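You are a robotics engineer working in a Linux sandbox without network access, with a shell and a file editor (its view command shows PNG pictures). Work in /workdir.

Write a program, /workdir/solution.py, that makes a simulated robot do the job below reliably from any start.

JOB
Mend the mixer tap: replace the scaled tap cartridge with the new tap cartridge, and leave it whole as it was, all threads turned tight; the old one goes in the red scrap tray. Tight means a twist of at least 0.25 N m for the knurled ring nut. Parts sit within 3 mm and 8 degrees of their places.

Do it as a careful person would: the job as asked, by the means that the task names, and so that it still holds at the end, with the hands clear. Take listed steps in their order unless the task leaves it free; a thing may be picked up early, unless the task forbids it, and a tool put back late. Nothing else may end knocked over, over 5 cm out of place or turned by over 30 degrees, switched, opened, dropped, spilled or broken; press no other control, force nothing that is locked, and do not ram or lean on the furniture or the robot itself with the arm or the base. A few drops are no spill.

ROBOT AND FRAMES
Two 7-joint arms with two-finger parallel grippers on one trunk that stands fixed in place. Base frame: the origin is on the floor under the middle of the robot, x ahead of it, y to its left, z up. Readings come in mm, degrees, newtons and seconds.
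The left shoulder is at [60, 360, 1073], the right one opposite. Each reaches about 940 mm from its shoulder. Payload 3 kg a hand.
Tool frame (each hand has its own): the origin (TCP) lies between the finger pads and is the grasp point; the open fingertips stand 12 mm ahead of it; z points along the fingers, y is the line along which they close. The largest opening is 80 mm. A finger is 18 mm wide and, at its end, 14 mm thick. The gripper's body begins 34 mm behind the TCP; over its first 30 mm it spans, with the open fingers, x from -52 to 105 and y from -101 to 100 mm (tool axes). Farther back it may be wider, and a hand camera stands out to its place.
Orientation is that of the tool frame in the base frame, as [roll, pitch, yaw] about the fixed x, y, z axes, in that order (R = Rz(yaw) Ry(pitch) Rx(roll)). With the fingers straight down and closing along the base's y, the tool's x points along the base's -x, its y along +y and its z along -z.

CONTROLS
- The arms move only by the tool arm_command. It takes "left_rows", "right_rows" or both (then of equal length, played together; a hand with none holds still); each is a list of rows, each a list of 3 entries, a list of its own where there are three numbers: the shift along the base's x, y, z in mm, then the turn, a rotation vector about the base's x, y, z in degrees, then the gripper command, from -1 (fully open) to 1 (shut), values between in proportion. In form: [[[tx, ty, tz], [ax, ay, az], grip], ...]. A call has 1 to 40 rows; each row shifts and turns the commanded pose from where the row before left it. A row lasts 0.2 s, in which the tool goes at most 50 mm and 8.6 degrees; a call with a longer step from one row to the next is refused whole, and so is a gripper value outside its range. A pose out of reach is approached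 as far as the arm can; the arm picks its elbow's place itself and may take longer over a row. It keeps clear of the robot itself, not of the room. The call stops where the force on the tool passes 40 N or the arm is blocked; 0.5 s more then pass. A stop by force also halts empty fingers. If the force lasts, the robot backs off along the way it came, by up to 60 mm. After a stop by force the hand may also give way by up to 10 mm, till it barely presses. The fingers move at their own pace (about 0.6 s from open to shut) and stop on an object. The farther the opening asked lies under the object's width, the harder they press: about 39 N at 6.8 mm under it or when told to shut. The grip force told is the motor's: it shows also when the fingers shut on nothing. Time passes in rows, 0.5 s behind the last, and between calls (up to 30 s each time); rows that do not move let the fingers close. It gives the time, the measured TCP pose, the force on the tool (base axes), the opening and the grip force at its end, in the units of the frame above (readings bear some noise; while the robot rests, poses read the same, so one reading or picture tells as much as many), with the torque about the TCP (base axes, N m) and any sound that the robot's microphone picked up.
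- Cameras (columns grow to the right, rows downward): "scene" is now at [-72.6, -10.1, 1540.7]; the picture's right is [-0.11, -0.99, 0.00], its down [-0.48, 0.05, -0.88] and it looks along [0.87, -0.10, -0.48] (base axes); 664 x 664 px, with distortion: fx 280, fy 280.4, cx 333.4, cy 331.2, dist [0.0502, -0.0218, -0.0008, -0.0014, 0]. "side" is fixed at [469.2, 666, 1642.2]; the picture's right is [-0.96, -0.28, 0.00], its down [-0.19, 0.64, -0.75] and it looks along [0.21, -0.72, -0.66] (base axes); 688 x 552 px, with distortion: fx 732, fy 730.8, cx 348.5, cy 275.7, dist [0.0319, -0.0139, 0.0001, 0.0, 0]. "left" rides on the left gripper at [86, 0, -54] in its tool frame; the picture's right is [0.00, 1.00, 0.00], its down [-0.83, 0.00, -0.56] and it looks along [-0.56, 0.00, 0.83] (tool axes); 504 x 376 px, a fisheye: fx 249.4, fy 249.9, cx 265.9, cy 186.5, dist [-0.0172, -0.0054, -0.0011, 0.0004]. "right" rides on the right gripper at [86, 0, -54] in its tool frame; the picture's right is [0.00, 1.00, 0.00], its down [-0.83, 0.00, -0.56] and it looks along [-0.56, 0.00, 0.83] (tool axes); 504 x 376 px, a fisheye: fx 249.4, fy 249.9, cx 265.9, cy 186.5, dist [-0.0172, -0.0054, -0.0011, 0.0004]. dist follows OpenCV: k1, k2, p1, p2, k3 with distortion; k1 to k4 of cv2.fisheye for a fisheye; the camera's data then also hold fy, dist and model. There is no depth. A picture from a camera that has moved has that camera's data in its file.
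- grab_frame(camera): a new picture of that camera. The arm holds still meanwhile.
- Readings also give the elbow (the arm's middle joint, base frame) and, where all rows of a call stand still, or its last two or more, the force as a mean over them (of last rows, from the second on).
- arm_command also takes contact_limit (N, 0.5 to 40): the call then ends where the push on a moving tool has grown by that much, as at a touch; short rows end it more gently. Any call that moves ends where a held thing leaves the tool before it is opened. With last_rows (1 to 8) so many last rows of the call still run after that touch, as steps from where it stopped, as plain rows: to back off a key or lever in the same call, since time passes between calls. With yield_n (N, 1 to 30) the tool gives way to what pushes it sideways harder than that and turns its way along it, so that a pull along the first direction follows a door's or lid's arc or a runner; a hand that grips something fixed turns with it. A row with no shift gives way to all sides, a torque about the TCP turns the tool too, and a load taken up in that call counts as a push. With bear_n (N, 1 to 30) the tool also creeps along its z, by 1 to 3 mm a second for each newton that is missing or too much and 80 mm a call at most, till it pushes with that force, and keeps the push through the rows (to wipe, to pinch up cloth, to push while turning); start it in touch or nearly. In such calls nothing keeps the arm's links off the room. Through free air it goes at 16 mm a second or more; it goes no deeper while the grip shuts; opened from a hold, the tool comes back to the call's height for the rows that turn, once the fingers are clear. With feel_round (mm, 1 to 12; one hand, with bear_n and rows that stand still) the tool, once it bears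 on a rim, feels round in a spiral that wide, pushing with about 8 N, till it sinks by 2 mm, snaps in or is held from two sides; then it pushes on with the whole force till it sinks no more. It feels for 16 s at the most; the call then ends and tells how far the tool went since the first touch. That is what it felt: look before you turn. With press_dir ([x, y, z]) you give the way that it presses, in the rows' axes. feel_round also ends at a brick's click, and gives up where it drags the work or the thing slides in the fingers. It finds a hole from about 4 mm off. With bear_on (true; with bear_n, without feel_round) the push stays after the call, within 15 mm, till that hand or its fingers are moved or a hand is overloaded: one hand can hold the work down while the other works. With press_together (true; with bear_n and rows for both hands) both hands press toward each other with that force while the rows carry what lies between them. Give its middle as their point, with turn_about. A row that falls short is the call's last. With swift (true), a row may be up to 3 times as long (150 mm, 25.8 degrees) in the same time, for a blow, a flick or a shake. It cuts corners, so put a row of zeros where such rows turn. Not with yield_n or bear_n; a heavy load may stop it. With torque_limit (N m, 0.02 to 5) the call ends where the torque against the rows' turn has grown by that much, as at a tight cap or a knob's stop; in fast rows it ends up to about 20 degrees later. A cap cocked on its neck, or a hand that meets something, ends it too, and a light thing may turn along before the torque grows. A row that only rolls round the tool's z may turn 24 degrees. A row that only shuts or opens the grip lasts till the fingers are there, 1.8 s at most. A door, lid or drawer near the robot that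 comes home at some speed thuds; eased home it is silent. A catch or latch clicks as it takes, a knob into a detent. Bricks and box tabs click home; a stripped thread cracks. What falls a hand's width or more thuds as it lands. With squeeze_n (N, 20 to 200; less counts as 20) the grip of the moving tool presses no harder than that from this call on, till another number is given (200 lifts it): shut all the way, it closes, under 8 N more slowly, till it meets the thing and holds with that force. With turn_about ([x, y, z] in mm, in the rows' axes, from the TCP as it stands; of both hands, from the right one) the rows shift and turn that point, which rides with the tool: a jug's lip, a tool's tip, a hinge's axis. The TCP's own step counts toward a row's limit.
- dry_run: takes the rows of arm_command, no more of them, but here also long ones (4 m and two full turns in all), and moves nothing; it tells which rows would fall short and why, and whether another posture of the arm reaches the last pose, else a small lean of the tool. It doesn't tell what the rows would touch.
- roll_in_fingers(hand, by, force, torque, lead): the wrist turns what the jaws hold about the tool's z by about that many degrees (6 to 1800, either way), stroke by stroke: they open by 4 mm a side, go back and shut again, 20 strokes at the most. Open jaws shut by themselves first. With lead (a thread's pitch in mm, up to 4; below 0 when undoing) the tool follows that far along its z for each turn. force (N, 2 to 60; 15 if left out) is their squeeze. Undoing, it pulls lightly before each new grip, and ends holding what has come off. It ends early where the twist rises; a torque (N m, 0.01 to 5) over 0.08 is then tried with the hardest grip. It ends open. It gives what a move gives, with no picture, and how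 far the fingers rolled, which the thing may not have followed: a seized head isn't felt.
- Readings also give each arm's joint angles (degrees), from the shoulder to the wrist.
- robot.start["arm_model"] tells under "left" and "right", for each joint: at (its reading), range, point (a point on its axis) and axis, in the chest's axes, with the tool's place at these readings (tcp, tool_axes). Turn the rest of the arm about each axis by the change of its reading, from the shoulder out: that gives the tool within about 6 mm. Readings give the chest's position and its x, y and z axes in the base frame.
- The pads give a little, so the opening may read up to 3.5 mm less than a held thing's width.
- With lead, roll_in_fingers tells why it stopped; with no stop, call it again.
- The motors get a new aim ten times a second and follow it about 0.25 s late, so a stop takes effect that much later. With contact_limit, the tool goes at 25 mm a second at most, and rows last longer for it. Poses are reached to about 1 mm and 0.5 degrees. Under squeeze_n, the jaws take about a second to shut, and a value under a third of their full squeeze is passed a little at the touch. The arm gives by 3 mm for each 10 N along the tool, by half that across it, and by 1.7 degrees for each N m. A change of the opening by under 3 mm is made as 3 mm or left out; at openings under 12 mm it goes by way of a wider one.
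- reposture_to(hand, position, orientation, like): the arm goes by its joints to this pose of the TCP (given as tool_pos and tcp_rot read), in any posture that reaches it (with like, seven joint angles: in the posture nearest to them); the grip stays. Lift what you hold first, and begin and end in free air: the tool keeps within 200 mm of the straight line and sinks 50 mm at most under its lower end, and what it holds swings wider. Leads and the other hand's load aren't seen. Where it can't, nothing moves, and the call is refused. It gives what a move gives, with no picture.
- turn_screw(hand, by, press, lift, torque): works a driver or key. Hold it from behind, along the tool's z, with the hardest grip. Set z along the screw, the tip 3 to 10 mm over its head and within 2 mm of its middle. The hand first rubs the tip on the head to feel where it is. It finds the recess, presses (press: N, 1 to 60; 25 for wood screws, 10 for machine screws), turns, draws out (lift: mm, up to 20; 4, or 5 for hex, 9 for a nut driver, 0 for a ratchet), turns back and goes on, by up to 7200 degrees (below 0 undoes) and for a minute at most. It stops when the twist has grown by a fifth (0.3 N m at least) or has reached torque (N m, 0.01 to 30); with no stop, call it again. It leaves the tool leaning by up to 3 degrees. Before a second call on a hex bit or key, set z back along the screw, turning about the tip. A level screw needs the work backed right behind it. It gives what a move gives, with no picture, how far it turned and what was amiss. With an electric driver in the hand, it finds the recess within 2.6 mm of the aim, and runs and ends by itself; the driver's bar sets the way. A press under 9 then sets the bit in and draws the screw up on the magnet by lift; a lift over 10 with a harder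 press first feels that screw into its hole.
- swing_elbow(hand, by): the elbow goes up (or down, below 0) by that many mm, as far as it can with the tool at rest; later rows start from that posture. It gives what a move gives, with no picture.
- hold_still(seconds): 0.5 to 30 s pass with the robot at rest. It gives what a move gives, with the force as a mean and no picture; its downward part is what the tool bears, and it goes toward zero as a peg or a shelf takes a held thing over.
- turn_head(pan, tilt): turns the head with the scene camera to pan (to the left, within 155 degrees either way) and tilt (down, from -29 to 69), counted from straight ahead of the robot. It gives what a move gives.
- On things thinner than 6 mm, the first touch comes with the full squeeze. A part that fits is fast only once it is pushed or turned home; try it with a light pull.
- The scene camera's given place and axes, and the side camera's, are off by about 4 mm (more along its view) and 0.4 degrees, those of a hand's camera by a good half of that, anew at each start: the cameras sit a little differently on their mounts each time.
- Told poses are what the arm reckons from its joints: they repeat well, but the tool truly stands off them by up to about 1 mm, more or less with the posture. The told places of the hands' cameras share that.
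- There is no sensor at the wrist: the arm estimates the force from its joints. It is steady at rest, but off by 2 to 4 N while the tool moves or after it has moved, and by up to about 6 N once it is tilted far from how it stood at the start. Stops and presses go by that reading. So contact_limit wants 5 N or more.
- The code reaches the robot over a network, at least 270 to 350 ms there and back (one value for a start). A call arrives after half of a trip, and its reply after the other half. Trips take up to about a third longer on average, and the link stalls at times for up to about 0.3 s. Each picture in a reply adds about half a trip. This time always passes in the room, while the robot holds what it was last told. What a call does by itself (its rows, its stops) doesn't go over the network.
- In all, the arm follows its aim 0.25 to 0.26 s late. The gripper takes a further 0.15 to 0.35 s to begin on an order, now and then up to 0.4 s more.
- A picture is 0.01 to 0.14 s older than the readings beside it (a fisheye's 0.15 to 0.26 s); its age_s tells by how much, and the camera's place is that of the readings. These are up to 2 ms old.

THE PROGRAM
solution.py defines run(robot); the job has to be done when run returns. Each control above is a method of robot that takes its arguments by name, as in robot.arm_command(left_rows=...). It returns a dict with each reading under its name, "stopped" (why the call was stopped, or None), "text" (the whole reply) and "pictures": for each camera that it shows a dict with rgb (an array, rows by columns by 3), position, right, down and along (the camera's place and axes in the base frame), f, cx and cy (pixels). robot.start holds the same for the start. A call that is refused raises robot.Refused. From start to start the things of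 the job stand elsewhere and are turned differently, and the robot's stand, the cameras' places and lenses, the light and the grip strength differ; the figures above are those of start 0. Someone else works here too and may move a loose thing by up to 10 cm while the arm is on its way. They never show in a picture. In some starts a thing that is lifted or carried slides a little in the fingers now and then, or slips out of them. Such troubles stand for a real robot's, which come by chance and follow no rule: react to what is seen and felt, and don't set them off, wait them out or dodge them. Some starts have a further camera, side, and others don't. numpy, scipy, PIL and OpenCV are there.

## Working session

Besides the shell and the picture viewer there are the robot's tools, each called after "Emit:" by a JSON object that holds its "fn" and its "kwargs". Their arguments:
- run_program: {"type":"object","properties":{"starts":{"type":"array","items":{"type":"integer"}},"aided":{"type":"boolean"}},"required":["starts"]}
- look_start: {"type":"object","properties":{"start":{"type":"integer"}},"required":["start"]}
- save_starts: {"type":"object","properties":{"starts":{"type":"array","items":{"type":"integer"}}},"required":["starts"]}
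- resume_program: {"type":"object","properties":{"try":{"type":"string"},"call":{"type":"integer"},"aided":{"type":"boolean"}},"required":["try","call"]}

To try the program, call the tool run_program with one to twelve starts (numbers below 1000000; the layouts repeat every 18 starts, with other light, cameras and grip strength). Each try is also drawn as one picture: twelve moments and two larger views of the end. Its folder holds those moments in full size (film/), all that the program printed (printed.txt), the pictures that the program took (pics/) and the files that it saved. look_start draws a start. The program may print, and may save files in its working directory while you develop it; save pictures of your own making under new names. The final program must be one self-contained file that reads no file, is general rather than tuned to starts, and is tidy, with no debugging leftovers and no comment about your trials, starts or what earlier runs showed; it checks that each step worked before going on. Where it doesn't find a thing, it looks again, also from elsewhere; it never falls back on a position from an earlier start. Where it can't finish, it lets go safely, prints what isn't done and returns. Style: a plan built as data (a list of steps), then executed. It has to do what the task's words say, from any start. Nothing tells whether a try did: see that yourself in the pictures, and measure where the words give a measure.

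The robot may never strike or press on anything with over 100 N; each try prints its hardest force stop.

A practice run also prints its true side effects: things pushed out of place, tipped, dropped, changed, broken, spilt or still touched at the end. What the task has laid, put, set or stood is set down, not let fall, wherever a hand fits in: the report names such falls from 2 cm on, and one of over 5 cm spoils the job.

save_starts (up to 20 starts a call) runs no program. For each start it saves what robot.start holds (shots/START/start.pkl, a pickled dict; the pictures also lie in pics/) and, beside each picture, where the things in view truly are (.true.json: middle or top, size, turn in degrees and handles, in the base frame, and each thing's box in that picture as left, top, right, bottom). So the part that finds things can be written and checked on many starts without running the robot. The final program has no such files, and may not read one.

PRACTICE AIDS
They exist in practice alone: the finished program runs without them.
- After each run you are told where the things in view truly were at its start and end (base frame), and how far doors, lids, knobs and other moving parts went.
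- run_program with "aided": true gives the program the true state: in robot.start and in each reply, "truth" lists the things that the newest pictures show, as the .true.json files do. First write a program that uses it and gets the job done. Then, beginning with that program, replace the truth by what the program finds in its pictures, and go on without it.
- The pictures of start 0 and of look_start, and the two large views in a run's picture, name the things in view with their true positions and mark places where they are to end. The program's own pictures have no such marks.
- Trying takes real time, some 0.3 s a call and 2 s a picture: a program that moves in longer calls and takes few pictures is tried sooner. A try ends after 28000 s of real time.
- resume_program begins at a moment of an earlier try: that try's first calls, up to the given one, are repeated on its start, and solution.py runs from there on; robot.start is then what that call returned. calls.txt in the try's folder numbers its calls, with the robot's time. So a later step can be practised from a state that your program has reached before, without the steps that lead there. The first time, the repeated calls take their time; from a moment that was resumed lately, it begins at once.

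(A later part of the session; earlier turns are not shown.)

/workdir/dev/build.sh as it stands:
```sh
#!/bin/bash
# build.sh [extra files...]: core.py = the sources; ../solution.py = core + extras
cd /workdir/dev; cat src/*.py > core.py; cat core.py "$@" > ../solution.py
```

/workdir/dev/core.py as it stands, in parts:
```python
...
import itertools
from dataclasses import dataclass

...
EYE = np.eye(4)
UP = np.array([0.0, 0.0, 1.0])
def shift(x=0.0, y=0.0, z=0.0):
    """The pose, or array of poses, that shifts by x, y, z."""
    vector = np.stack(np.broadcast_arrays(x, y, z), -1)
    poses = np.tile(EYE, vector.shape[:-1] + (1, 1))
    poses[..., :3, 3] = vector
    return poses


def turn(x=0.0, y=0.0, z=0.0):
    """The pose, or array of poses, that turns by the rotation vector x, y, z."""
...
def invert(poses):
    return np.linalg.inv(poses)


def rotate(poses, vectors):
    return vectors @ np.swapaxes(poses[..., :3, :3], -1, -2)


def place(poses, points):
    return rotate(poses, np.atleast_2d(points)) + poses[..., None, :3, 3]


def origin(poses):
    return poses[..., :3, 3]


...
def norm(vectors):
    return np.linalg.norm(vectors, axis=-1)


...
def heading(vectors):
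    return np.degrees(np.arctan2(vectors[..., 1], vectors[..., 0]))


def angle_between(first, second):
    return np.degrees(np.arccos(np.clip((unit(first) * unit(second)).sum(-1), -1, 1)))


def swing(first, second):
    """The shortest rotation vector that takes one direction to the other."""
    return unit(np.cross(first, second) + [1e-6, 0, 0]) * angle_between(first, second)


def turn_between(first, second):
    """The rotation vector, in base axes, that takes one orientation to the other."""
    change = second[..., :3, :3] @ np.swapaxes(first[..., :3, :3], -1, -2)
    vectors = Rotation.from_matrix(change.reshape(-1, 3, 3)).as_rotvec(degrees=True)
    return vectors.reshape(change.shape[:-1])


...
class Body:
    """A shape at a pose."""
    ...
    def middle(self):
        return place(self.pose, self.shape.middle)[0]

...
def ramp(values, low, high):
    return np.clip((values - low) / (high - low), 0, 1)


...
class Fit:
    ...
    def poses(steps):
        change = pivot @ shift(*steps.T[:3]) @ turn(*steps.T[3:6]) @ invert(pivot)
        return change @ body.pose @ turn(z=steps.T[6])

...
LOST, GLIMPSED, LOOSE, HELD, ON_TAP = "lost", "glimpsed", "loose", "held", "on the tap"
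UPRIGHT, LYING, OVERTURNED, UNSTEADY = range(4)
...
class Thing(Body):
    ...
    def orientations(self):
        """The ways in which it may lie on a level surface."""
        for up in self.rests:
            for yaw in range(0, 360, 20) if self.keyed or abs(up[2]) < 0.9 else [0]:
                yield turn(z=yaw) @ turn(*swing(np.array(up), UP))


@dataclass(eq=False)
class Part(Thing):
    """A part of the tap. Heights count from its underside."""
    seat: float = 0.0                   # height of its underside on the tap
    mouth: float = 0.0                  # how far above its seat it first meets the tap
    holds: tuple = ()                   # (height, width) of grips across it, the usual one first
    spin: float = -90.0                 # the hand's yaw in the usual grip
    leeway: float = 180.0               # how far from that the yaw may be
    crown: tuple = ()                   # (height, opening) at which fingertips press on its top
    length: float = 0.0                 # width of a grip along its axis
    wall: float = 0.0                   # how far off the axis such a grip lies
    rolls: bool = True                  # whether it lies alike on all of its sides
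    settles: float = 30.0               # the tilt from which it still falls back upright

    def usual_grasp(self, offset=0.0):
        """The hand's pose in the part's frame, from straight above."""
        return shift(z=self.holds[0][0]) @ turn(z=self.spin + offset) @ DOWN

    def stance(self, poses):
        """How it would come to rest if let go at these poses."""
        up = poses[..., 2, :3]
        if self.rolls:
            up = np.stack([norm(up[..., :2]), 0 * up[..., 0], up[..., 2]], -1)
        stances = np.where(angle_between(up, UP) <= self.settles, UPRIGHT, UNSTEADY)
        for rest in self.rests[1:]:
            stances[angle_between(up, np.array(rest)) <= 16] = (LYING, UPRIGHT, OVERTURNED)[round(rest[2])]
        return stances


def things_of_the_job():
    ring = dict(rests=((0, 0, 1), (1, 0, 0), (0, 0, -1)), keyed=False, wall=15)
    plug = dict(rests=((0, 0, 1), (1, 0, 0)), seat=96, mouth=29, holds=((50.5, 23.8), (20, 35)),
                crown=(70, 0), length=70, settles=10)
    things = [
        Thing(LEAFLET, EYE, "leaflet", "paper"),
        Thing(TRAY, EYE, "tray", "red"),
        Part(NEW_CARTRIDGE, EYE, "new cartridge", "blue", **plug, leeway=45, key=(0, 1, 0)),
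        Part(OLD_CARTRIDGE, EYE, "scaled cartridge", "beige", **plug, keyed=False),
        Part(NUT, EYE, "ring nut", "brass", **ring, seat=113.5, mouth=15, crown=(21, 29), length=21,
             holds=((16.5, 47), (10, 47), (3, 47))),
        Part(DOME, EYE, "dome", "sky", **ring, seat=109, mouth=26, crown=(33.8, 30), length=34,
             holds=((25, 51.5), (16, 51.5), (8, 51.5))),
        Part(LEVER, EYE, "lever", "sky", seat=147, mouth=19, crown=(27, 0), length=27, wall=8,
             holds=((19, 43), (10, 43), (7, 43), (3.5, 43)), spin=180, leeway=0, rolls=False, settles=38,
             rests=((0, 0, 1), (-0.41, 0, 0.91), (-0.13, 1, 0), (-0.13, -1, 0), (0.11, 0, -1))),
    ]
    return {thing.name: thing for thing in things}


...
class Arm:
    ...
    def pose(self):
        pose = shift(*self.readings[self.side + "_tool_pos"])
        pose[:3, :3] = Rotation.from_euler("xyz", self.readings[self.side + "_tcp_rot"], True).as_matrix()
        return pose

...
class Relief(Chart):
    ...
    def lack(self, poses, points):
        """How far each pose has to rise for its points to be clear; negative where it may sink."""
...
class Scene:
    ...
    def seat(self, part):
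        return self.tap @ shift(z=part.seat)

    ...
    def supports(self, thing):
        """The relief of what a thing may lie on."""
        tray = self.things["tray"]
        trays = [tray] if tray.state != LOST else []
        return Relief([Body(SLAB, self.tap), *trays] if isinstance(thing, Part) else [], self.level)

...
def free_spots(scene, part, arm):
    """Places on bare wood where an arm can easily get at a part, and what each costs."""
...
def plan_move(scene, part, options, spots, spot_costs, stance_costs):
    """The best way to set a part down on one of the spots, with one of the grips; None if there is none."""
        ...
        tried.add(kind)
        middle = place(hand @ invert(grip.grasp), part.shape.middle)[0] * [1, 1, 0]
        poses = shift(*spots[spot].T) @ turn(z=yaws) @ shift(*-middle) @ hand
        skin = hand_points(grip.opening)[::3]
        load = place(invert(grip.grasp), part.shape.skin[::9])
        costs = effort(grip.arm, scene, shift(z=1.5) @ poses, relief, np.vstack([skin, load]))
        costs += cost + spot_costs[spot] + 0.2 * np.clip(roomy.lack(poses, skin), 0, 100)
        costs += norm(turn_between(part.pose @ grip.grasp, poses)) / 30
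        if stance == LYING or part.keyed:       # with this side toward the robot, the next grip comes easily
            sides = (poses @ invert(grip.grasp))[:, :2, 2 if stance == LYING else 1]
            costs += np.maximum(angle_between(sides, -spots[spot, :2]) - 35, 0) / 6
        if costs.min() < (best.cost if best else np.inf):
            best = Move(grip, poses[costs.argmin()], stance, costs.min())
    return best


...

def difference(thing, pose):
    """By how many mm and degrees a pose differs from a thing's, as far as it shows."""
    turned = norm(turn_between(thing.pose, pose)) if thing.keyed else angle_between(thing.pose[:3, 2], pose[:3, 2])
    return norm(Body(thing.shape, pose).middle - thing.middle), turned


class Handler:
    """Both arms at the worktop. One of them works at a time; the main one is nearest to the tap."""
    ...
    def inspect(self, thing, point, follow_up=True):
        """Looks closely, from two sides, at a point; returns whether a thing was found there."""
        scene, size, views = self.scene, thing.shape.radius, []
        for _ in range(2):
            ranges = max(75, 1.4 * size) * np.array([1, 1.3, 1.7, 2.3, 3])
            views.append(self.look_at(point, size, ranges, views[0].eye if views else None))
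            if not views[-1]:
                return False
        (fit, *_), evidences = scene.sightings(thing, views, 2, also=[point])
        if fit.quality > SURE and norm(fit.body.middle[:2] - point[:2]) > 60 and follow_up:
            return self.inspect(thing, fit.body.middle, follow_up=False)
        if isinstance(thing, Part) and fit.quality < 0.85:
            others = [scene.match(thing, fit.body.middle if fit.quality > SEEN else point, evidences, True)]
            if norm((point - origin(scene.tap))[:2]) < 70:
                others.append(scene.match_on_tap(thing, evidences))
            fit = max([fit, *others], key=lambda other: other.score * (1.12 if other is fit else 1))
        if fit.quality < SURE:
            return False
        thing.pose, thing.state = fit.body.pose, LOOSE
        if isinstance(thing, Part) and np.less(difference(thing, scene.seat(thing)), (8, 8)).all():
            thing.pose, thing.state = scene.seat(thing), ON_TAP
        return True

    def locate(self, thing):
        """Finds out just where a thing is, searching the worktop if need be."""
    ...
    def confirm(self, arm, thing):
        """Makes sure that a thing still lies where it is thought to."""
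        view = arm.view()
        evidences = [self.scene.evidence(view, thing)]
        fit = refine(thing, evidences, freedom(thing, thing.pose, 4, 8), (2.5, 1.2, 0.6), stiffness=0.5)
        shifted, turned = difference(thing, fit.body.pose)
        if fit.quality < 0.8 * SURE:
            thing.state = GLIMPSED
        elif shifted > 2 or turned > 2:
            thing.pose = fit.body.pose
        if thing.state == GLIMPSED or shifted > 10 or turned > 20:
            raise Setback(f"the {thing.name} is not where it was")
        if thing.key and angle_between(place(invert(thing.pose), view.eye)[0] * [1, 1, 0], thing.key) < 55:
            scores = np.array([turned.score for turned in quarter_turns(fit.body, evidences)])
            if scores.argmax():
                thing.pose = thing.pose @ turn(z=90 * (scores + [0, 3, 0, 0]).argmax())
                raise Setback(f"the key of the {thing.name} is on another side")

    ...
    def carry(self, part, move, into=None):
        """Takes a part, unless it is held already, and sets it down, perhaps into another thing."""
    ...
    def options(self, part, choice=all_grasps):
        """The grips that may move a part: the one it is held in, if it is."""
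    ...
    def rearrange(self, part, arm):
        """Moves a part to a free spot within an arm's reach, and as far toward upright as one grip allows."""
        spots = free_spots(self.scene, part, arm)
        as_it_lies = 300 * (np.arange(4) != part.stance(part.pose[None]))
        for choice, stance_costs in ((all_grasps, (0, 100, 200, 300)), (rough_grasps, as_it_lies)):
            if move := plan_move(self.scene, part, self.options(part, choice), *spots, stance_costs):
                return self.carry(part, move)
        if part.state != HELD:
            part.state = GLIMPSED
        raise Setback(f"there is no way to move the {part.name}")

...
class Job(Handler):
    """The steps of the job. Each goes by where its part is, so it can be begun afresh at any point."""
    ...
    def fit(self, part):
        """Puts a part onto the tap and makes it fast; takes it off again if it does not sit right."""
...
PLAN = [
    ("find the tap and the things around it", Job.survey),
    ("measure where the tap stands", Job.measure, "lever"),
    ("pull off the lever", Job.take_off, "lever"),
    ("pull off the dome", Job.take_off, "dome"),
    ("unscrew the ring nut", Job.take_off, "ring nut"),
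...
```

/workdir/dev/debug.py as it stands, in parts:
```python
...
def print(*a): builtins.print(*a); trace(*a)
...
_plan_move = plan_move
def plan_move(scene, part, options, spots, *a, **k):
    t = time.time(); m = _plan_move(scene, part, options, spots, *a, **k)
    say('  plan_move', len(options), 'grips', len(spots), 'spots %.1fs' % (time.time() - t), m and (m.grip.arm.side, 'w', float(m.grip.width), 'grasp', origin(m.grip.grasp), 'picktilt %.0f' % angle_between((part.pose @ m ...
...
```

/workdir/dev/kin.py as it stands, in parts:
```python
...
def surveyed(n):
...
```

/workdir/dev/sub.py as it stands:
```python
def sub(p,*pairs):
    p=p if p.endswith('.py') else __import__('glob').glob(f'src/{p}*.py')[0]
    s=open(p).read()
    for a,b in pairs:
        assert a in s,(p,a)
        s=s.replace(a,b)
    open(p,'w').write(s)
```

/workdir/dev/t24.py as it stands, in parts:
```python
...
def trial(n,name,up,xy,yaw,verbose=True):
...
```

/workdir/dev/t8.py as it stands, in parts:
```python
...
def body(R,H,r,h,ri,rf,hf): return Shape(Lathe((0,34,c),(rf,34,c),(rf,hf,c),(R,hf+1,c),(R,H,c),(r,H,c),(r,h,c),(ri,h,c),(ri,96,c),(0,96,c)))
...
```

Emit:
{"fn": "run_program", "kwargs": {"starts": [2,4,3,14,15,10], "aided": true}}

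```text
start 2: the program ran to its end; ended at 493 s after 185 calls; force stops 0; side effects: none; picture: runs/024_start2/film.png
truly, at the start (base frame, mm): new tap cartridge middle [486.0, 403.0, 945.0], turned 83.0 degrees; tap dome middle [387.0, 529.0, 1036.0], turned -45.0 degrees; tap lever middle [359.0, 557.0, 1077.0], turned -45.0 degrees; tray top [638.0, 284.0, 914.0], turned -29.0 degrees
truly, at the end (base frame, mm): new tap cartridge middle [387.0, 528.0, 1041.0], turned -46.0 degrees; tap dome middle [387.0, 529.0, 1036.0], turned -42.0 degrees; tap lever middle [359.0, 556.0, 1077.0], turned -43.0 degrees; scaled tap cartridge middle [637.0, 283.0, 949.0], turned -45.0 degrees; tray top [638.0, 284.0, 914.0], turned -29.0 degrees
truly, parts that move: top left new kitchen units drawer slides from 0 (shut) to 475 (open) mm: 0 at the start, 0 to 0 on the way, 0 at the end; second left new kitchen units drawer slides from 0 (shut) to 475 (open) mm: 0 at the start, 0 to 0 on the way, 0 at the end; top right new kitchen units drawer slides from 0 (shut) to 475 (open) mm: 0 at the start, 0 to 0 on the way, 0 at the end; second right new kitchen units drawer slides from 0 (shut) to 475 (open) mm: 0 at the start, 0 to 0 on the way, 0 at the end
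find the tap and the things around it
measure where the tap stands
pull off the lever
pull off the dome
unscrew the ring nut
put the scaled cartridge into the tray
seat the new cartridge
screw the ring nut tight
push the dome on
  setback: the dome is not where it was
push the lever on
clear the hands
The tap is mended.

start 4: the program ran to its end; ended at 587 s after 222 calls; force stops 0; side effects: none; picture: runs/024_start4/film.png
truly, at the start (base frame, mm): new tap cartridge middle [522.0, -117.0, 945.0], turned -145.0 degrees; tap dome middle [648.0, 50.0, 1036.0], turned -90.0 degrees; tap lever middle [648.0, 90.0, 1077.0], turned -90.0 degrees; tray top [657.0, -194.0, 914.0], turned -113.0 degrees; red scrap tray middle [657.0, -194.0, 922.0], turned -113.0 degrees
truly, at the end (base frame, mm): new tap cartridge middle [647.0, 50.0, 1041.0], turned -90.0 degrees; tap dome middle [648.0, 50.0, 1036.0], turned -82.0 degrees; tap lever middle [648.0, 90.0, 1077.0], turned -90.0 degrees; scaled tap cartridge middle [656.0, -195.0, 949.0], turned -120.0 degrees; tray top [657.0, -194.0, 914.0], turned -113.0 degrees
truly, parts that move: top left new kitchen units drawer slides from 0 (shut) to 475 (open) mm: 0 at the start, 0 to 0 on the way, 0 at the end; second left new kitchen units drawer slides from 0 (shut) to 475 (open) mm: 0 at the start, 0 to 0 on the way, 0 at the end; third left new kitchen units drawer slides from 0 (shut) to 475 (open) mm: 0 at the start, 0 to 0 on the way, 0 at the end; top right new kitchen units drawer slides from 0 (shut) to 475 (open) mm: 0 at the start, 0 to 0 on the way, 0 at the end
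find the tap and the things around it
measure where the tap stands
pull off the lever
pull off the dome
unscrew the ring nut
put the scaled cartridge into the tray
seat the new cartridge
screw the ring nut tight
push the dome on
  setback: the dome slipped
push the lever on
  setback: the lever is not where it was
  setback: the lever slipped
clear the hands
The tap is mended.

start 3: the program ran to its end; ended at 494 s after 184 calls; force stops 0; side effects: none; picture: runs/024_start3/film.png
truly, at the start (base frame, mm): new tap cartridge middle [580.0, -25.0, 945.0], turned -76.0 degrees; tap dome middle [698.0, 100.0, 1036.0], turned -90.0 degrees; tap lever middle [698.0, 139.0, 1077.0], turned -90.0 degrees; tray top [762.0, -166.0, 914.0], turned -87.0 degrees; red scrap tray middle [762.0, -166.0, 922.0], turned -87.0 degrees
truly, at the end (base frame, mm): new tap cartridge middle [697.0, 99.0, 1041.0], turned -90.0 degrees; tap dome middle [698.0, 100.0, 1036.0], turned -90.0 degrees; tap lever middle [699.0, 139.0, 1077.0], turned -91.0 degrees; scaled tap cartridge middle [763.0, -166.0, 949.0], turned -90.0 degrees; tray top [762.0, -166.0, 914.0], turned -87.0 degrees
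truly, parts that move: top left new kitchen units drawer slides from 0 (shut) to 475 (open) mm: 0 at the start, 0 to 0 on the way, 0 at the end; second left new kitchen units drawer slides from 0 (shut) to 475 (open) mm: 0 at the start, 0 to 0 on the way, 0 at the end; top right new kitchen units drawer slides from 0 (shut) to 475 (open) mm: 0 at the start, 0 to 0 on the way, 0 at the end; second right new kitchen units drawer slides from 0 (shut) to 475 (open) mm: 0 at the start, 0 to 0 on the way, 0 at the end
find the tap and the things around it
measure where the tap stands
pull off the lever
pull off the dome
unscrew the ring nut
put the scaled cartridge into the tray
seat the new cartridge
screw the ring nut tight
push the dome on
push the lever on
clear the hands
The tap is mended.

start 14: the program ran to its end; ended at 501 s after 189 calls; force stops 0; side effects: none; picture: runs/024_start14/film.png
truly, at the start (base frame, mm): new tap cartridge middle [630.0, -121.0, 945.0], turned 48.0 degrees; tap dome middle [648.0, 100.0, 1036.0], turned -90.0 degrees; tap lever middle [648.0, 139.0, 1077.0], turned -90.0 degrees; tray top [684.0, -265.0, 914.0], turned -108.0 degrees
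truly, at the end (base frame, mm): new tap cartridge middle [647.0, 100.0, 1041.0], turned -90.0 degrees; tap dome middle [648.0, 100.0, 1036.0], turned -90.0 degrees; tap lever middle [648.0, 139.0, 1077.0], turned -91.0 degrees; scaled tap cartridge middle [684.0, -266.0, 949.0], turned -90.0 degrees; tray top [684.0, -265.0, 914.0], turned -108.0 degrees
truly, parts that move: top left new kitchen units drawer slides from 0 (shut) to 475 (open) mm: 0 at the start, 0 to 0 on the way, 0 at the end; second left new kitchen units drawer slides from 0 (shut) to 475 (open) mm: 0 at the start, 0 to 0 on the way, 0 at the end; top right new kitchen units drawer slides from 0 (shut) to 475 (open) mm: 0 at the start, 0 to 0 on the way, 0 at the end; second right new kitchen units drawer slides from 0 (shut) to 475 (open) mm: 0 at the start, 0 to 0 on the way, 0 at the end
find the tap and the things around it
measure where the tap stands
pull off the lever
pull off the dome
unscrew the ring nut
put the scaled cartridge into the tray
seat the new cartridge
screw the ring nut tight
push the dome on
push the lever on
clear the hands
The tap is mended.

start 15: the program ran to its end; ended at 475 s after 194 calls; force stops 0; side effects: none; picture: runs/024_start15/film.png
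truly, at the start (base frame, mm): new tap cartridge middle [587.0, 27.0, 945.0], turned -55.0 degrees; tap dome middle [698.0, 200.0, 1036.0], turned -90.0 degrees; tap lever middle [698.0, 239.0, 1077.0], turned -90.0 degrees; tray top [729.0, -13.0, 914.0], turned -67.0 degrees; red scrap tray middle [729.0, -13.0, 922.0], turned -67.0 degrees
truly, at the end (base frame, mm): new tap cartridge middle [697.0, 200.0, 1041.0], turned -91.0 degrees; tap dome middle [698.0, 200.0, 1036.0], turned -90.0 degrees; tap lever middle [698.0, 239.0, 1077.0], turned -90.0 degrees; scaled tap cartridge middle [728.0, -12.0, 949.0], turned -91.0 degrees; tray top [729.0, -13.0, 914.0], turned -67.0 degrees
truly, parts that move: top left new kitchen units drawer slides from 0 (shut) to 475 (open) mm: 0 at the start, 0 to 0 on the way, 0 at the end; second left new kitchen units drawer slides from 0 (shut) to 475 (open) mm: 0 at the start, 0 to 0 on the way, 0 at the end; top right new kitchen units drawer slides from 0 (shut) to 475 (open) mm: 0 at the start, 0 to 0 on the way, 0 at the end
find the tap and the things around it
measure where the tap stands
pull off the lever
pull off the dome
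unscrew the ring nut
put the scaled cartridge into the tray
seat the new cartridge
screw the ring nut tight
push the dome on
push the lever on
clear the hands
The tap is mended.

start 10: the program ran to its end; ended at 490 s after 189 calls; force stops 0; side effects: none; picture: runs/024_start10/film.png
truly, at the start (base frame, mm): new tap cartridge middle [522.0, 143.0, 945.0], turned 116.0 degrees; tap dome middle [648.0, 150.0, 1036.0], turned -90.0 degrees; tap lever middle [648.0, 189.0, 1077.0], turned -90.0 degrees; tray top [614.0, -97.0, 914.0], turned 173.0 degrees; red scrap tray middle [614.0, -97.0, 922.0], turned 173.0 degrees
truly, at the end (base frame, mm): new tap cartridge middle [647.0, 149.0, 1041.0], turned -91.0 degrees; tap dome middle [648.0, 150.0, 1036.0], turned -90.0 degrees; tap lever middle [648.0, 189.0, 1077.0], turned -89.0 degrees; scaled tap cartridge middle [613.0, -97.0, 949.0], turned -90.0 degrees; tray top [614.0, -97.0, 914.0], turned 173.0 degrees
truly, parts that move: top left new kitchen units drawer slides from 0 (shut) to 475 (open) mm: 0 at the start, 0 to 0 on the way, 0 at the end; second left new kitchen units drawer slides from 0 (shut) to 475 (open) mm: 0 at the start, 0 to 0 on the way, 0 at the end; top right new kitchen units drawer slides from 0 (shut) to 475 (open) mm: 0 at the start, 0 to 0 on the way, 0 at the end
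find the tap and the things around it
measure where the tap stands
pull off the lever
pull off the dome
unscrew the ring nut
  setback: the ring nut slipped
put the scaled cartridge into the tray
seat the new cartridge
screw the ring nut tight
push the dome on
push the lever on
clear the hands
The tap is mended.
```

```bash
cd /workdir/dev; cat sb.sh; ./sb.sh 024_start2 6 22 1 | cut -c1-220
```

```text
#!/bin/bash
# sb.sh run before after [max]: context of setbacks
grep -m${4:-3} -B$2 -A$3 "setback" /workdir/runs/$1*/trace.txt | sed -E 's/^ +//; s/np\.float64//g; s/array//g' | cut -c1-${W:-175}
> fetch dome:loose
> locate dome:loose
> pick dome:loose
#144 t391 l n13  [584.0, 465.0, 981.2] yaw 44.9 tilt 0.3 F [1.9, -1.0, -0.2] Tz -0.01 w 77.9  
> confirm dome:loose
refine q -0.27 s -14 [ 7.4 10.8  0. ] [0. 0. 0.]
setback: the dome is not where it was
> recover
> fetch dome:glimpsed
> locate dome:glimpsed
> inspect dome:glimpsed
#146 t394 l n8  [585.0, 465.8, 1001.9] yaw 15.0 tilt 0.1 F [1.4, -1.1, -1.2] Tz 0.0 w 77.9  
#148 t400 l n23  [585.3, 465.5, 1002.0] yaw -135.0 tilt 0.1 F [1.0, 0.2, -3.4] Tz 0.04 w 77.9  
fit flat q 1.04 s 112 dome [611.3 510.5 927.5] tilt 0 yaw -180.0 | TRUE#149 [612.0, 511.0, 927.0] tilt 0 yaw -45.0
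fit flat q 1.04 s 112 dome [611.3 510.5 927.5] tilt 0 yaw -180.0 | TRUE#149 [612.0, 511.0, 927.0] tilt 0 yaw -45.0
fit flat q -0.29 s -22 dome [671.1 410.7 927.5] tilt 180 yaw -180.0 | TRUE#149 [612.0, 511.0, 927.0] tilt 0 yaw -45.0
< inspect True dome [611.3 510.5 927.5] tilt 0 yaw -180.0 | TRUE#149 [612.0, 511.0, 927.0] tilt 0 yaw -45.0 loose
> pick dome:loose
#150 t411 l n29  [610.4, 510.4, 980.5] yaw 60.1 tilt 0.1 F [0.9, 0.1, -0.8] Tz 0.07 w 77.9  
> confirm dome:loose
refine q 0.75 s 41 [-0.1  0.4  0. ] [0. 0. 0.]
< confirm None dome [611.3 510.5 927.5] tilt 0 yaw -180.0 | TRUE#151 [612.0, 511.0, 927.0] tilt 0 yaw -45.0 loose
#152 t415 l n12 {'contact_limit': 8} [610.9, 511.0, 935.0] yaw 60.1 tilt 0.1 F [0.2, 0.8, -0.8] Tz 0.16 w 77.9  
#153 t417 l n1  [611.0, 510.9, 935.0] yaw 60.0 tilt 0.2 F [1.5, 0.0, -1.2] Tz 0.12 w 50.7  
> offer dome:held
#154 t422 l n22  [387.5, 529.1, 1111.1] yaw 60.0 tilt 0.3 F [1.9, -0.6, -1.7] Tz 0.26 w 50.3  
> check_hold dome:held
refine q 0.37 s 16 [-0.1 -0.1 -3.5] [ 1.1 -0.6 -0. ]
refine q 0.38 s 16 [0.1 0.3 1.7] [ 0.6 -0.4 -0. ]
```

```bash
cd /workdir/dev; ./sb.sh 024_start4 7 26 3 | cut -c1-200
```

```text
> confirm dome:loose
refine q 1.17 s 64 [-0.8 -0.   0. ] [0. 0. 0.]
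< confirm None dome [674.2 501.9 927.6] tilt 0 yaw -89.9 | TRUE#151 [674.0, 502.0, 927.0] tilt 0 yaw -90.0 loose
#152 t398 l n12 {'contact_limit': 8} [673.8, 502.2, 935.2] yaw -0.1 tilt 0.1 F [-0.7, -1.9, 0.4] Tz 0.11 w 77.2  
#153 t401 l n1  [673.8, 502.1, 935.5] yaw -0.1 tilt 0.1 F [-0.8, -2.0, 0.5] Tz 0.11 w 51.2  
> offer dome:held
#154 t404 l n31  [662.2, 295.3, 1020.4] yaw 0.1 tilt 0.3 F [1.1, -0.5, -2.3] Tz -0.09 w 35.9 STOP the held thing left the tool; the comman 
setback: the dome slipped
> recover
> fetch dome:lost
> locate dome:lost
#156 t408 l n7  [662.7, 294.6, 1079.5] yaw 15.0 tilt 0.3 F [0.5, -1.8, -2.4] Tz -0.1 w 80.1  
fit flat q 0.22 s 39 dome [546.4 405.9 935.8] tilt 90 yaw 39.8 | TRUE#157 [662.0, 321.0, 927.0] tilt 0 yaw -82.0
fit flat q 1.21 s 71 dome [661.9 320.7 927.6] tilt 0 yaw -180.0 | TRUE#157 [662.0, 321.0, 927.0] tilt 0 yaw -82.0
fit flat q 0.12 s 5 dome [589.6 144.7 968.8] tilt 90 yaw 93.3 | TRUE#157 [662.0, 321.0, 927.0] tilt 0 yaw -82.0
> inspect dome:lost
#158 t414 l n15  [662.2, 320.7, 1002.8] yaw -59.8 tilt 0.2 F [0.6, -1.0, -0.7] Tz 0.11 w 80.1  
#160 t420 l n18  [662.2, 320.4, 1002.9] yaw 44.6 tilt 0.1 F [0.4, -1.9, -0.4] Tz 0.02 w 80.1  
fit flat q 1.16 s 121 dome [661.7 321.  927.6] tilt 0 yaw -180.0 | TRUE#161 [662.0, 321.0, 927.0] tilt 0 yaw -82.0
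fit flat q -0.05 s 34 dome [552.7 393.3 927.6] tilt 180 yaw -180.0 | TRUE#161 [662.0, 321.0, 927.0] tilt 0 yaw -82.0
fit flat q 1.16 s 121 dome [661.7 321.  927.6] tilt 0 yaw -180.0 | TRUE#161 [662.0, 321.0, 927.0] tilt 0 yaw -82.0
< inspect True dome [661.7 321.  927.6] tilt 0 yaw -180.0 | TRUE#161 [662.0, 321.0, 927.0] tilt 0 yaw -82.0 loose
> pick dome:loose
#162 t427 l n16  [661.6, 320.6, 980.6] yaw -44.8 tilt 0.3 F [1.0, -0.5, 0.3] Tz -0.06 w 80.1  
> confirm dome:loose
refine q 1.14 s 59 [-0.2  0.3  0. ] [0. 0. 0.]
< confirm None dome [661.7 321.  927.6] tilt 0 yaw -180.0 | TRUE#163 [662.0, 321.0, 927.0] tilt 0 yaw -82.0 loose
#164 t431 l n12 {'contact_limit': 8} [662.1, 320.5, 935.3] yaw -44.8 tilt 0.3 F [0.4, -0.3, 1.1] Tz 0.08 w 80.1  
#165 t433 l n1  [661.6, 320.8, 934.9] yaw -45.1 tilt 0.2 F [-0.1, -0.8, -0.8] Tz 0.04 w 50.7  
> offer dome:held
#166 t439 l n22  [647.8, 49.2, 1111.5] yaw -45.0 tilt 0.3 F [2.6, -0.6, -2.5] Tz 0.15 w 50.7  
> check_hold dome:held
refine q 1.27 s 53 [-0.2  0.1 -0.4] [-0.6 -0.6  0. ]
refine q 1.27 s 53 [-0.1  0.   5.4] [-0.6 -0.6  0. ]
--
push the lever on
> fetch lever:loose
> locate lever:loose
> pick lever:loose
#179 t470 l n18  [619.6, 323.8, 974.3] yaw -90.3 tilt 0.3 F [1.1, -1.2, 0.3] Tz 0.01 w 68.9  
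> confirm lever:loose
refine q -0.45 s -43 [-8.1  0.9  0. ] [ 0.  -0.  13.7]
setback: the lever is not where it was
> recover
> fetch lever:glimpsed
> locate lever:glimpsed
> inspect lever:glimpsed
#181 t472 l n6  [620.1, 362.4, 1019.5] yaw -90.3 tilt 0.1 F [0.7, -0.7, -1.5] Tz 0.1 w 79.8  
#183 t478 l n18  [620.0, 362.5, 1019.4] yaw 15.2 tilt 0.2 F [1.0, -0.7, -1.4] Tz 0.04 w 79.8  
fit flat q 1.00 s 196 lever [546.1 431.8 930.3] tilt 0 yaw -86.4 | TRUE#184 [546.0, 433.0, 930.0] tilt 0 yaw -86.0
fit flat q 1.00 s 196 lever [546.  431.8 930.3] tilt 0 yaw -86.4 | TRUE#184 [546.0, 433.0, 930.0] tilt 0 yaw -86.0
fit flat q 0.23 s 62 lever [791.2 361.1 926.9] tilt 90 yaw 20.6 | TRUE#184 [546.0, 433.0, 930.0] tilt 0 yaw -86.0
> inspect lever:glimpsed
#185 t487 l n7  [546.8, 431.8, 1019.4] yaw -0.2 tilt 0.3 F [2.6, 0.1, -1.1] Tz -0.01 w 79.8  
#187 t493 l n21  [546.8, 431.4, 1019.4] yaw -135.0 tilt 0.1 F [2.5, -1.7, -1.3] Tz 0.13 w 79.8  
fit flat q 1.06 s 201 lever [546.2 432.3 930.3] tilt 0 yaw -86.6 | TRUE#188 [546.0, 433.0, 930.0] tilt 0 yaw -86.0
fit flat q 1.06 s 201 lever [546.2 432.3 930.3] tilt 0 yaw -86.6 | TRUE#188 [546.0, 433.0, 930.0] tilt 0 yaw -86.0
< inspect True lever [546.2 432.3 930.3] tilt 0 yaw -86.6 | TRUE#188 [546.0, 433.0, 930.0] tilt 0 yaw -86.0 loose
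< inspect True lever [546.2 432.3 930.3] tilt 0 yaw -86.6 | TRUE#188 [546.0, 433.0, 930.0] tilt 0 yaw -86.0 loose
> pick lever:loose
#189 t502 l n11  [547.7, 393.7, 974.4] yaw -86.4 tilt 0.1 F [0.5, -1.1, -0.3] Tz -0.1 w 68.9  
> confirm lever:loose
refine q 1.01 s 89 [-0.1 -0.7  0. ] [ 0.  -0.   0.3]
< confirm None lever [546.2 432.3 930.3] tilt 0 yaw -86.6 | TRUE#190 [546.0, 433.0, 930.0] tilt 0 yaw -86.0 loose
#191 t506 l n12 {'contact_limit': 8} [549.4, 393.9, 930.4] yaw -86.9 tilt 0.4 F [1.1, -1.6, -0.7] Tz -0.1 w 68.9  
#192 t507 l n2  [549.5, 393.7, 929.5] yaw -86.5 tilt 0.5 F [1.4, -0.7, -0.3] Tz -0.12 w 68.9  
#193 t508 l n2  [548.4, 392.9, 929.7] yaw -86.5 tilt 0.2 F [0.9, 0.6, -1.2] Tz -0.15 w 68.9  
#194 t510 l n1  [548.2, 392.9, 929.7] yaw -86.5 tilt 0.2 F [0.7, 0.4, -1.2] Tz -0.15 w 42.4  
> offer lever:held
#195 t513 l n26  [585.2, 263.3, 1012.0] yaw -88.0 tilt 0.2 F [1.9, -0.4, -0.8] Tz -0.01 w 0.0 STOP the held thing left the tool; the comman 
setback: the lever slipped
> recover
> fetch lever:lost
> locate lever:lost
#197 t519 l n13  [583.2, 302.4, 1080.4] yaw -149.8 tilt 0.2 F [0.8, 0.0, -1.0] Tz 0.02 w 80.1  
fit flat q 0.83 s 85 lever [536.8 310.8 930.3] tilt 0 yaw -54.9 | TRUE#198 [538.0, 312.0, 930.0] tilt 0 yaw -55.0
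fit flat q 0.83 s 85 lever [536.8 310.8 930.3] tilt 0 yaw -54.9 | TRUE#198 [538.0, 312.0, 930.0] tilt 0 yaw -55.0
> inspect lever:lost
#199 t528 l n26  [537.1, 310.9, 1019.6] yaw 14.7 tilt 0.4 F [1.0, -1.5, -0.9] Tz 0.09 w 80.1  
#201 t535 l n25  [537.2, 310.8, 1019.7] yaw -149.7 tilt 0.4 F [1.4, -0.4, -0.9] Tz -0.06 w 80.1  
fit flat q 0.96 s 183 lever [537.3 311.1 930.3] tilt 0 yaw -55.2 | TRUE#202 [538.0, 312.0, 930.0] tilt 0 yaw -55.0
fit flat q 0.96 s 183 lever [537.3 311.1 930.3] tilt 0 yaw -55.2 | TRUE#202 [538.0, 312.0, 930.0] tilt 0 yaw -55.0
< inspect True lever [537.3 311.1 930.3] tilt 0 yaw -55.2 | TRUE#202 [538.0, 312.0, 930.0] tilt 0 yaw -55.0 loose
> pick lever:loose
#203 t545 l n16  [560.2, 279.7, 974.9] yaw -55.0 tilt 0.1 F [1.6, -0.8, -1.9] Tz 0.0 w 68.9  
> confirm lever:loose
refine q 0.99 s 88 [-0.1  0.4  0. ] [ 0.  -0.  -0.2]
< confirm None lever [537.3 311.1 930.3] tilt 0 yaw -55.2 | TRUE#204 [538.0, 312.0, 930.0] tilt 0 yaw -55.0 loose
#205 t549 l n12 {'contact_limit': 8} [560.3, 278.8, 928.4] yaw -55.4 tilt 0.3 F [0.3, -0.8, -0.6] Tz 0.17 w 68.9  
#206 t550 l n2  [560.3, 278.8, 929.7] yaw -55.4 tilt 0.2 F [1.4, -0.1, -1.6] Tz 0.16 w 68.9  
#207 t552 l n1  [559.6, 279.1, 929.7] yaw -55.0 tilt 0.1 F [1.9, -0.2, -1.1] Tz 0.18 w 42.4  
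> offer lever:held
#208 t557 l n21  [647.5, 48.3, 1113.4] yaw -89.9 tilt 0.1 F [-0.1, 0.1, -1.4] Tz -0.01 w 42.6  
> check_hold lever:held
refine q 0.60 s 44 [ 0.  -0.  -3.9] [-2. -0. -0.]
refine q 0.62 s 46 [-0.  -0.   1.6] [-2.6 -0.  -0. ]
refine q 0.62 s 46 [ 0.  -0.1  7.2] [-3.  -0.  -0.1]
```

```bash
cd /workdir/dev; cat > t26.py <<'E'
import sys; sys.argv=['x','0']
from t24 import *
_c2=Handler.carry
def carry2(j,p,m,into=None):
    P=m.pose@invert(m.grip.grasp)
    print('  from',p.middle.round(),'axis %.0f'%heading(p.pose[:3,2]),'x %.0f'%heading(p.pose[:3,0]),'->',Body(p.shape,P).middle.round(),'axis %.0f'%heading(P[:3,2]),'x %.0f'%heading(P[:3,0]),m.grip.arm.side,'grasp',origin(m.grip.grasp).round(),'tilts %.0f %.0f'%(angle_between((p.pose@m.grip.grasp)[:3,2],-UP),angle_between(m.pose[:3,2],-UP)),'stance',m.stance,'cost %.0f'%m.cost); return _c2(j,p,m,into)
Handler.carry=carry2
if __name__=='__main__':
  Job.insist=lambda j,a,*t:a(j,*t)
  for a in [(16,'new cartridge',(1,0,0),(73,51),185),(9,'lever',(0.11,0,-1),(49,-113),348)]:
    try: trial(*a)
    except Setback as e: print(e)
E
timeout 500 python3 t26.py; cat t25.py
```

```text
  from [697. 273. 960.] axis 95 x -116 -> [746. 520. 927.] axis 165 x 75 left grasp [ 0.  0. 35.] tilts 30 0 stance 1 cost 178
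  from [746. 520. 927.] axis 165 x 75 -> [746. 520. 927.] axis 180 x 90 left grasp [ 0.  0. 50.] tilts 0 0 stance 1 cost 126
  from [746. 520. 927.] axis 180 x 90 -> [746. 520. 927.] axis -180 x 90 left grasp [ 0.  0. 50.] tilts 0 0 stance 1 cost 126
  from [746. 520. 927.] axis 180 x 90 -> [746. 520. 927.] axis 180 x 90 left grasp [ 0.  0. 50.] tilts 0 0 stance 1 cost 126
  from [746. 520. 927.] axis 180 x 90 -> [746. 520. 927.] axis 180 x 90 left grasp [ 0.  0. 50.] tilts 0 0 stance 1 cost 126
  from [746. 520. 927.] axis 180 x 90 -> [746. 520. 927.] axis -180 x 90 left grasp [ 0.  0. 50.] tilts 0 0 stance 1 cost 126
  from [746. 520. 927.] axis 180 x 90 -> [746. 520. 927.] axis 180 x 90 left grasp [ 0.  0. 50.] tilts 0 0 stance 1 cost 126
  from [746. 520. 927.] axis 180 x 90 -> [746. 520. 927.] axis -180 x 90 left grasp [ 0.  0. 50.] tilts 0 0 stance 1 cost 126
the new cartridge would not stand
  from [761. 199. 924.] axis -102 x -102 -> [656. 484. 930.] axis 45 x -90 left grasp [ 0.  0. 10.] tilts 6 0 stance 2 cost 234
  from [656. 484. 924.] axis -90 x -90 -> [656. 484. 930.] axis -90 x -90 left grasp [ 0.  0. 10.] tilts 1 5 stance 2 cost 232
  from [656. 484. 924.] axis -90 x -90 -> [656. 484. 930.] axis -90 x -90 left grasp [ 0.  0. 10.] tilts 1 5 stance 2 cost 232
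  from [656. 484. 924.] axis -90 x -90 -> [656. 484. 930.] axis -90 x -90 left grasp [ 0.  0. 10.] tilts 1 5 stance 2 cost 232
  from [656. 484. 924.] axis -90 x -90 -> [656. 484. 930.] axis -90 x -90 left grasp [ 0.  0. 10.] tilts 1 5 stance 2 cost 232
  from [656. 484. 924.] axis -90 x -90 -> [656. 484. 930.] axis -90 x -90 left grasp [ 0.  0. 10.] tilts 1 5 stance 2 cost 232
  from [656. 484. 924.] axis -90 x -90 -> [656. 484. 930.] axis -90 x -90 left grasp [ 0.  0. 10.] tilts 1 5 stance 2 cost 232
  from [656. 484. 924.] axis -90 x -90 -> [656. 484. 930.] axis -90 x -90 left grasp [ 0.  0. 10.] tilts 1 5 stance 2 cost 232
the lever would not stand
from kin import *
n=int(sys.argv[1]); name=sys.argv[2]; j=surveyed(n); s=j.scene; p=s.things[name]
for k in ('lever','dome','ring nut'): s.things[k].state=LOST
for yaw in range(0,360,30):
    P=turn(z=yaw)@turn(y=90); P=shift(*place(s.tap,[300,0,0])[0]-place(P,p.shape.middle)[0])@P; P=shift(z=s.supports(p).lack(P[None],p.shape.skin)[0])@P; p.pose,p.state=P,LOOSE
    O=[o for o in j.options(p) if o.arm is j.main]; H=np.array([P@o.grasp for o in O]); lean=np.round(np.degrees(np.arcsin(-H[:,:3,2]@P[:3,2]))); cam=np.sign(H[:,:3,0]@P[:3,2])
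    m=plan_move(s,p,O,*free_spots(s,p,j.main),(0,100,200,300))
    G=shift(*origin(P))@turn(z=yaw)@DOWN@turn(y=np.array([-45,45.]))
    print('top heading',yaw,len(O),'max lean cam-top',lean[cam>0].max(initial=-99),'cam-bottom',lean[cam<0].max(initial=-99),'->',m.stance,round(m.cost),j.main.chain.solve(G)[0].round()[:,3:].tolist(),j.main.chain.solve(G)[1].round())
```

```bash
cd /workdir/dev; cat > t27.py <<'E'
from kin import *
def scan(n,name,up,xy):
  j=surveyed(n); s=j.scene; p=s.things[name]
  for k in ('lever','dome','ring nut'): s.things[k].state=LOST
  print('leaflet',s.things['leaflet'].middle.round(),s.things['leaflet'].state)
  for yaw in range(0,360,30):
    P=turn(z=yaw)@turn(*swing(np.array(up),UP)); P=shift(*np.array([*xy,0])-place(P,p.shape.middle)[0])@P; P=shift(z=s.supports(p).lack(P[None],p.shape.skin)[0])@P; p.pose,p.state=P,LOOSE
    t=time.time(); O=j.options(p); t1=time.time()-t; H=np.array([P@o.grasp for o in O]); lean=angle_between(H[:,:3,2],-UP)
    m=plan_move(s,p,O,*free_spots(s,p,j.main),(0,100,200,300)); t2=time.time()-t
    print('z %.0f x %.0f'%(heading(P[:3,2]),heading(P[:3,0])),len(O),'max lean %.0f'%lean.max(),'->',m.stance,round(m.cost),'%.1f %.1f'%(t1,t2))
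scan(16,'new cartridge',(1,0,0),(746,520)); scan(16,'new cartridge',(1,0,0),(660,520)); scan(9,'lever',(0.11,0,-1),(656,484))
E
timeout 500 python3 t27.py
```

```text
leaflet [1045.  309. 1042.] glimpsed
z -180 x -90 21 max lean 50 -> 0 66 0.2 0.5
z -150 x -60 32 max lean 50 -> 0 62 0.1 0.4
z -120 x -30 28 max lean 45 -> 0 62 0.2 0.3
z -90 x 0 23 max lean 45 -> 0 61 0.2 0.3
z -60 x 30 24 max lean 45 -> 0 64 0.2 0.4
z -30 x 60 17 max lean 45 -> 1 129 0.2 0.5
z 0 x 90 17 max lean 45 -> 1 130 0.2 0.6
z 30 x 120 23 max lean 45 -> 1 131 0.2 0.6
z 60 x 150 22 max lean 45 -> 1 130 0.2 0.6
z 90 x -180 28 max lean 50 -> 0 64 0.1 0.5
z 120 x -150 28 max lean 50 -> 0 65 0.1 0.4
z 150 x -120 23 max lean 50 -> 0 65 0.2 0.4
leaflet [1045.  309. 1042.] glimpsed
z -180 x -90 23 max lean 50 -> 0 70 0.2 0.4
z -150 x -60 32 max lean 50 -> 0 62 0.1 0.3
z -120 x -30 31 max lean 50 -> 0 62 0.1 0.4
z -90 x 0 27 max lean 50 -> 0 61 0.1 0.4
z -60 x 30 26 max lean 45 -> 0 61 0.2 0.3
z -30 x 60 24 max lean 45 -> 0 62 0.2 0.3
z 0 x 90 22 max lean 45 -> 0 76 0.2 0.4
z 30 x 120 30 max lean 45 -> 0 76 0.2 0.4
z 60 x 150 30 max lean 45 -> 0 63 0.2 0.4
z 90 x -180 29 max lean 50 -> 0 63 0.1 0.5
z 120 x -150 31 max lean 50 -> 0 64 0.2 0.5
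z 150 x -120 27 max lean 50 -> 0 64 0.1 0.5
leaflet [ 901.  137. 1042.] glimpsed
z -180 x -180 629 max lean 57 -> 1 171 0.6 1.6
z -150 x -150 654 max lean 57 -> 1 171 0.5 1.4
z -120 x -120 708 max lean 57 -> 2 232 0.5 1.5
z -90 x -90 728 max lean 57 -> 2 232 0.6 1.3
z -60 x -60 688 max lean 56 -> 1 173 0.5 1.1
z -30 x -30 664 max lean 57 -> 1 174 0.5 1.4
z 0 x 0 695 max lean 57 -> 1 171 0.5 1.3
z 30 x 30 707 max lean 57 -> 1 171 0.6 1.3
z 60 x 60 658 max lean 57 -> 1 172 0.5 1.2
z 90 x 90 590 max lean 54 -> 1 174 0.6 1.1
z 120 x 120 587 max lean 56 -> 1 189 0.5 1.0
z 150 x 150 617 max lean 56 -> 1 171 0.6 1.1
```

```bash
cd /workdir/dev; grep -n "difference(" src/*.py; python3 - <<'E'
from sub import sub
sub('25',('''                yield turn(z=yaw) @ turn(*swing(np.array(up), UP))

''','''                yield turn(z=yaw) @ turn(*swing(np.array(up), UP))

    def difference(self, poses):
        """By how many mm and degrees its pose differs from others, as far as it shows."""
        tilted = angle_between(self.pose[:3, 2], poses[..., :3, 2])
        turned = norm(turn_between(self.pose, poses)) if self.keyed else tilted
        return norm(rotate(poses, self.shape.middle) + origin(poses) - self.middle), turned

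'''),
('''    settles: float = 30.0               # the tilt from which it still falls back upright
''','''    settles: float = 30.0               # the tilt from which it still falls back upright
    haunts: tuple = ()                  # itself as it lay each time that it had to be moved
'''),
("length=70, settles=10)","length=70, settles=18)"))
sub('60',('''def difference(thing, pose):
    """By how many mm and degrees a pose differs from a thing's, as far as it shows."""
    turned = norm(turn_between(thing.pose, pose)) if thing.keyed else angle_between(thing.pose[:3, 2], pose[:3, 2])
    return norm(Body(thing.shape, pose).middle - thing.middle), turned


''',''),
('difference(thing, scene.seat(thing))','thing.difference(scene.seat(thing))'),
('difference(thing, fit.body.pose)','thing.difference(fit.body.pose)'),
('''        spots = free_spots(self.scene, part, arm)
''','''        spots = free_spots(self.scene, part, arm)
        part.haunts += (replace(part),)
'''))
sub('00',('import dataclass','import dataclass, replace'))
sub('50',('''        if stance == LYING or part.keyed:       # with this side toward the robot, the next grip comes easily
            sides = (poses @ invert(grip.grasp))[:, :2, 2 if stance == LYING else 1]
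            costs += np.maximum(angle_between(sides, -spots[spot, :2]) - 35, 0) / 6
''','''        costs += awkwardness(part, poses @ invert(grip.grasp), stance)
'''),
('''def plan_move(''','''def awkwardness(part, poses, stance):
    """How hard the next grip on a part is likely to be, if it is left at these poses."""
    costs = np.zeros(len(poses))
    if stance == LYING or part.keyed:
        side = poses[:, :2, 2 if stance == LYING else 1]        # this should face the robot
        costs += np.maximum(angle_between(side, -origin(poses)[:, :2]) - 35, 0) / 6
    for earlier in part.haunts if stance != UPRIGHT else ():
        apart, turned = earlier.difference(poses)
        costs += 50 * ramp(apart, 200, 0) * ramp(turned, 90, 0)
    return costs


def plan_move('''))
E
./build.sh debug.py; timeout 500 python3 t26.py
```

```text
src/60_handling.py:10:def difference(thing, pose):
src/60_handling.py:75:        if isinstance(thing, Part) and np.less(difference(thing, scene.seat(thing)), (8, 8)).all():
src/60_handling.py:100:        shifted, turned = difference(thing, fit.body.pose)
  from [697. 273. 960.] axis 95 x -116 -> [746. 520. 927.] axis 165 x 75 left grasp [ 0.  0. 35.] tilts 30 0 stance 1 cost 178
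  from [746. 520. 927.] axis 165 x 75 -> [746. 520. 948.] axis -90 x 121 left grasp [ 0.  0. 50.] tilts 30 45 stance 0 cost 64
16 new c (1, 0, 0) [73 51] 185 OK 3s l h35 30/0>1(90) d0; l h50 30/45>0(15) d-0
  from [761. 199. 924.] axis -102 x -102 -> [656. 484. 930.] axis 60 x -75 left grasp [ 0.  0. 10.] tilts 6 0 stance 2 cost 234
  from [656. 484. 924.] axis -75 x -75 -> [656. 484. 941.] axis -120 x 147 left grasp [0. 0. 4.] tilts 37 45 stance 1 cost 192
  from [656. 484. 926.] axis -121 x 149 -> [656. 484. 936.] axis -120 x 156 left grasp [0. 0. 7.] tilts 15 40 stance 0 cost 71
9 lever (0.11, 0, -1) [  49 -113] 348 OK 5s l h10 6/0>2(180) d0; l h4 37/45>1(100) d5; l h7 15/40>0(35) d-0
```

```bash
cd /workdir/dev; (timeout 280 python3 t24.py 11 60 > /tmp/a1.txt 2>&1 &); timeout 280 python3 t24.py 12 40 slab > /tmp/a2.txt 2>&1; sleep 3; cut -c1-220 /tmp/a1.txt /tmp/a2.txt; cat e14.py | head -40
```

```text
1.0
11 new c (1, 0, 0) [72. -8.] 331 FAIL 10s !there is no way to move the n; !there is no way to move the n; !there is no way to move the n; !there is no way to move the n; !t
14 lever (-0.13, -1, 0) [-46. -11.] 275 OK 4s l h4 40/40>1(90) d0; l[701. 391. 964.]->[ 656.  430. 1016.] +0 want 1@0/10 top 1016; l h7 15/40>0(35) d-0; l[705. 403. 961.]->[ 65
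15 ring  (0, 0, 1) [106. -20.] 93 FAIL 17s !there is no way to move the r; !there is no way to move the r; !there is no way to move the r; !there is no way to move the r; !t
7 new c (1, 0, 0) [ 64. -12.] 11 FAIL 10s !there is no way to move the n; !there is no way to move the n; !there is no way to move the n; !there is no way to move the n; !t
7 lever (-0.41, 0, 0.91) [ 20. -45.] 186 FAIL 13s !there is no way to move the l; !there is no way to move the l; !there is no way to move the l; !there is no way to move the l; !t
16 lever (0, 0, 1) [ 74. -43.] 347 FAIL 12s !there is no way to move the l; !there is no way to move the l; !there is no way to move the l; !there is no way to move the l; !t
0.875
def run(robot):
    spy = Spy(robot); job = Job(spy); job.survey(); rng = np.random.default_rng(1); arm = job.main
    P = [(800,160,1081,-150,0),None,(897,182,1058,-15,30),(620,340,1080,15,0),(800,340,1080,-90,0),(918,266,1123,0,30),None,(898,318,1058,15,30),(620,520,1081,15,0),(800,519,1081,-90,0),(906,478,1057,30,30),(620,700,1081,90,0),(801,614,1058,90,30),(860,632,1080,-95,30),(622,-149,1081,-45,0),None,(547,-158,1057,-30,30),None,(560,360,1000,120,0),(700,500,1000,-120,0),(540,300,1100,0,-30),(750,100,1150,0,0)]
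    for p in P:
        goal = arm.rest if p is None else shift(*p[:3]) @ turn(z=p[3]) @ DOWN @ turn(y=p[4])
        try: job.travel(arm, goal)
        except Setback as e: print('setback', e)
        print(p, arm.joints.round().astype(int), arm.chain.solve(arm.pose[None])[0][0].round().astype(int), 't', spy.t)
```

```bash
cd /workdir/dev; cat > e15.py <<'E'


def mess(job, part, target):
    """practice only: leaves a part lying or overturned"""
    for _ in range(3):
        job.locate(part)
        if part.state == LOOSE and part.stance(part.pose[None])[0] == target: break
        costs = [300, 0 if target == LYING else 100, 0 if target == OVERTURNED else 200, 400]
        keep = part.haunts; part.haunts += (replace(part),)
        move = plan_move(job.scene, part, job.options(part), *free_spots(job.scene, part, job.main), costs)
        if not move: break
        job.carry(part, move)
    part.haunts = ()
    print('  MESS', part.name, target, '->', part.stance(part.pose[None])[0])
_fit = Job.fit
def messy_fit(job, part):
    if not hasattr(part, 'messed'):
        part.messed = True
        rng = np.random.default_rng(int(abs(job.main.robot.start['left_tool_pos'][1]) * 10) + len(part.name))
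        mess(job, part, LYING if 'cart' in part.name else rng.choice([LYING, OVERTURNED]))
    return _fit(job, part)
PLAN[:] = [(w, messy_fit if a is _fit else a, *n) for w, a, *n in PLAN]
E
python3 - <<'E'
from sub import sub
sub('70',('''        seat = seat @ spins[np.argmin(costs + norm(turn_between(arm.pose, hands)) / 30)]
''','''        seat = seat @ spins[np.argmin(costs + norm(turn_between(EYE, spins)) / 10)]
'''))
E
./build.sh debug.py e15.py
```

```text
(no output)
```

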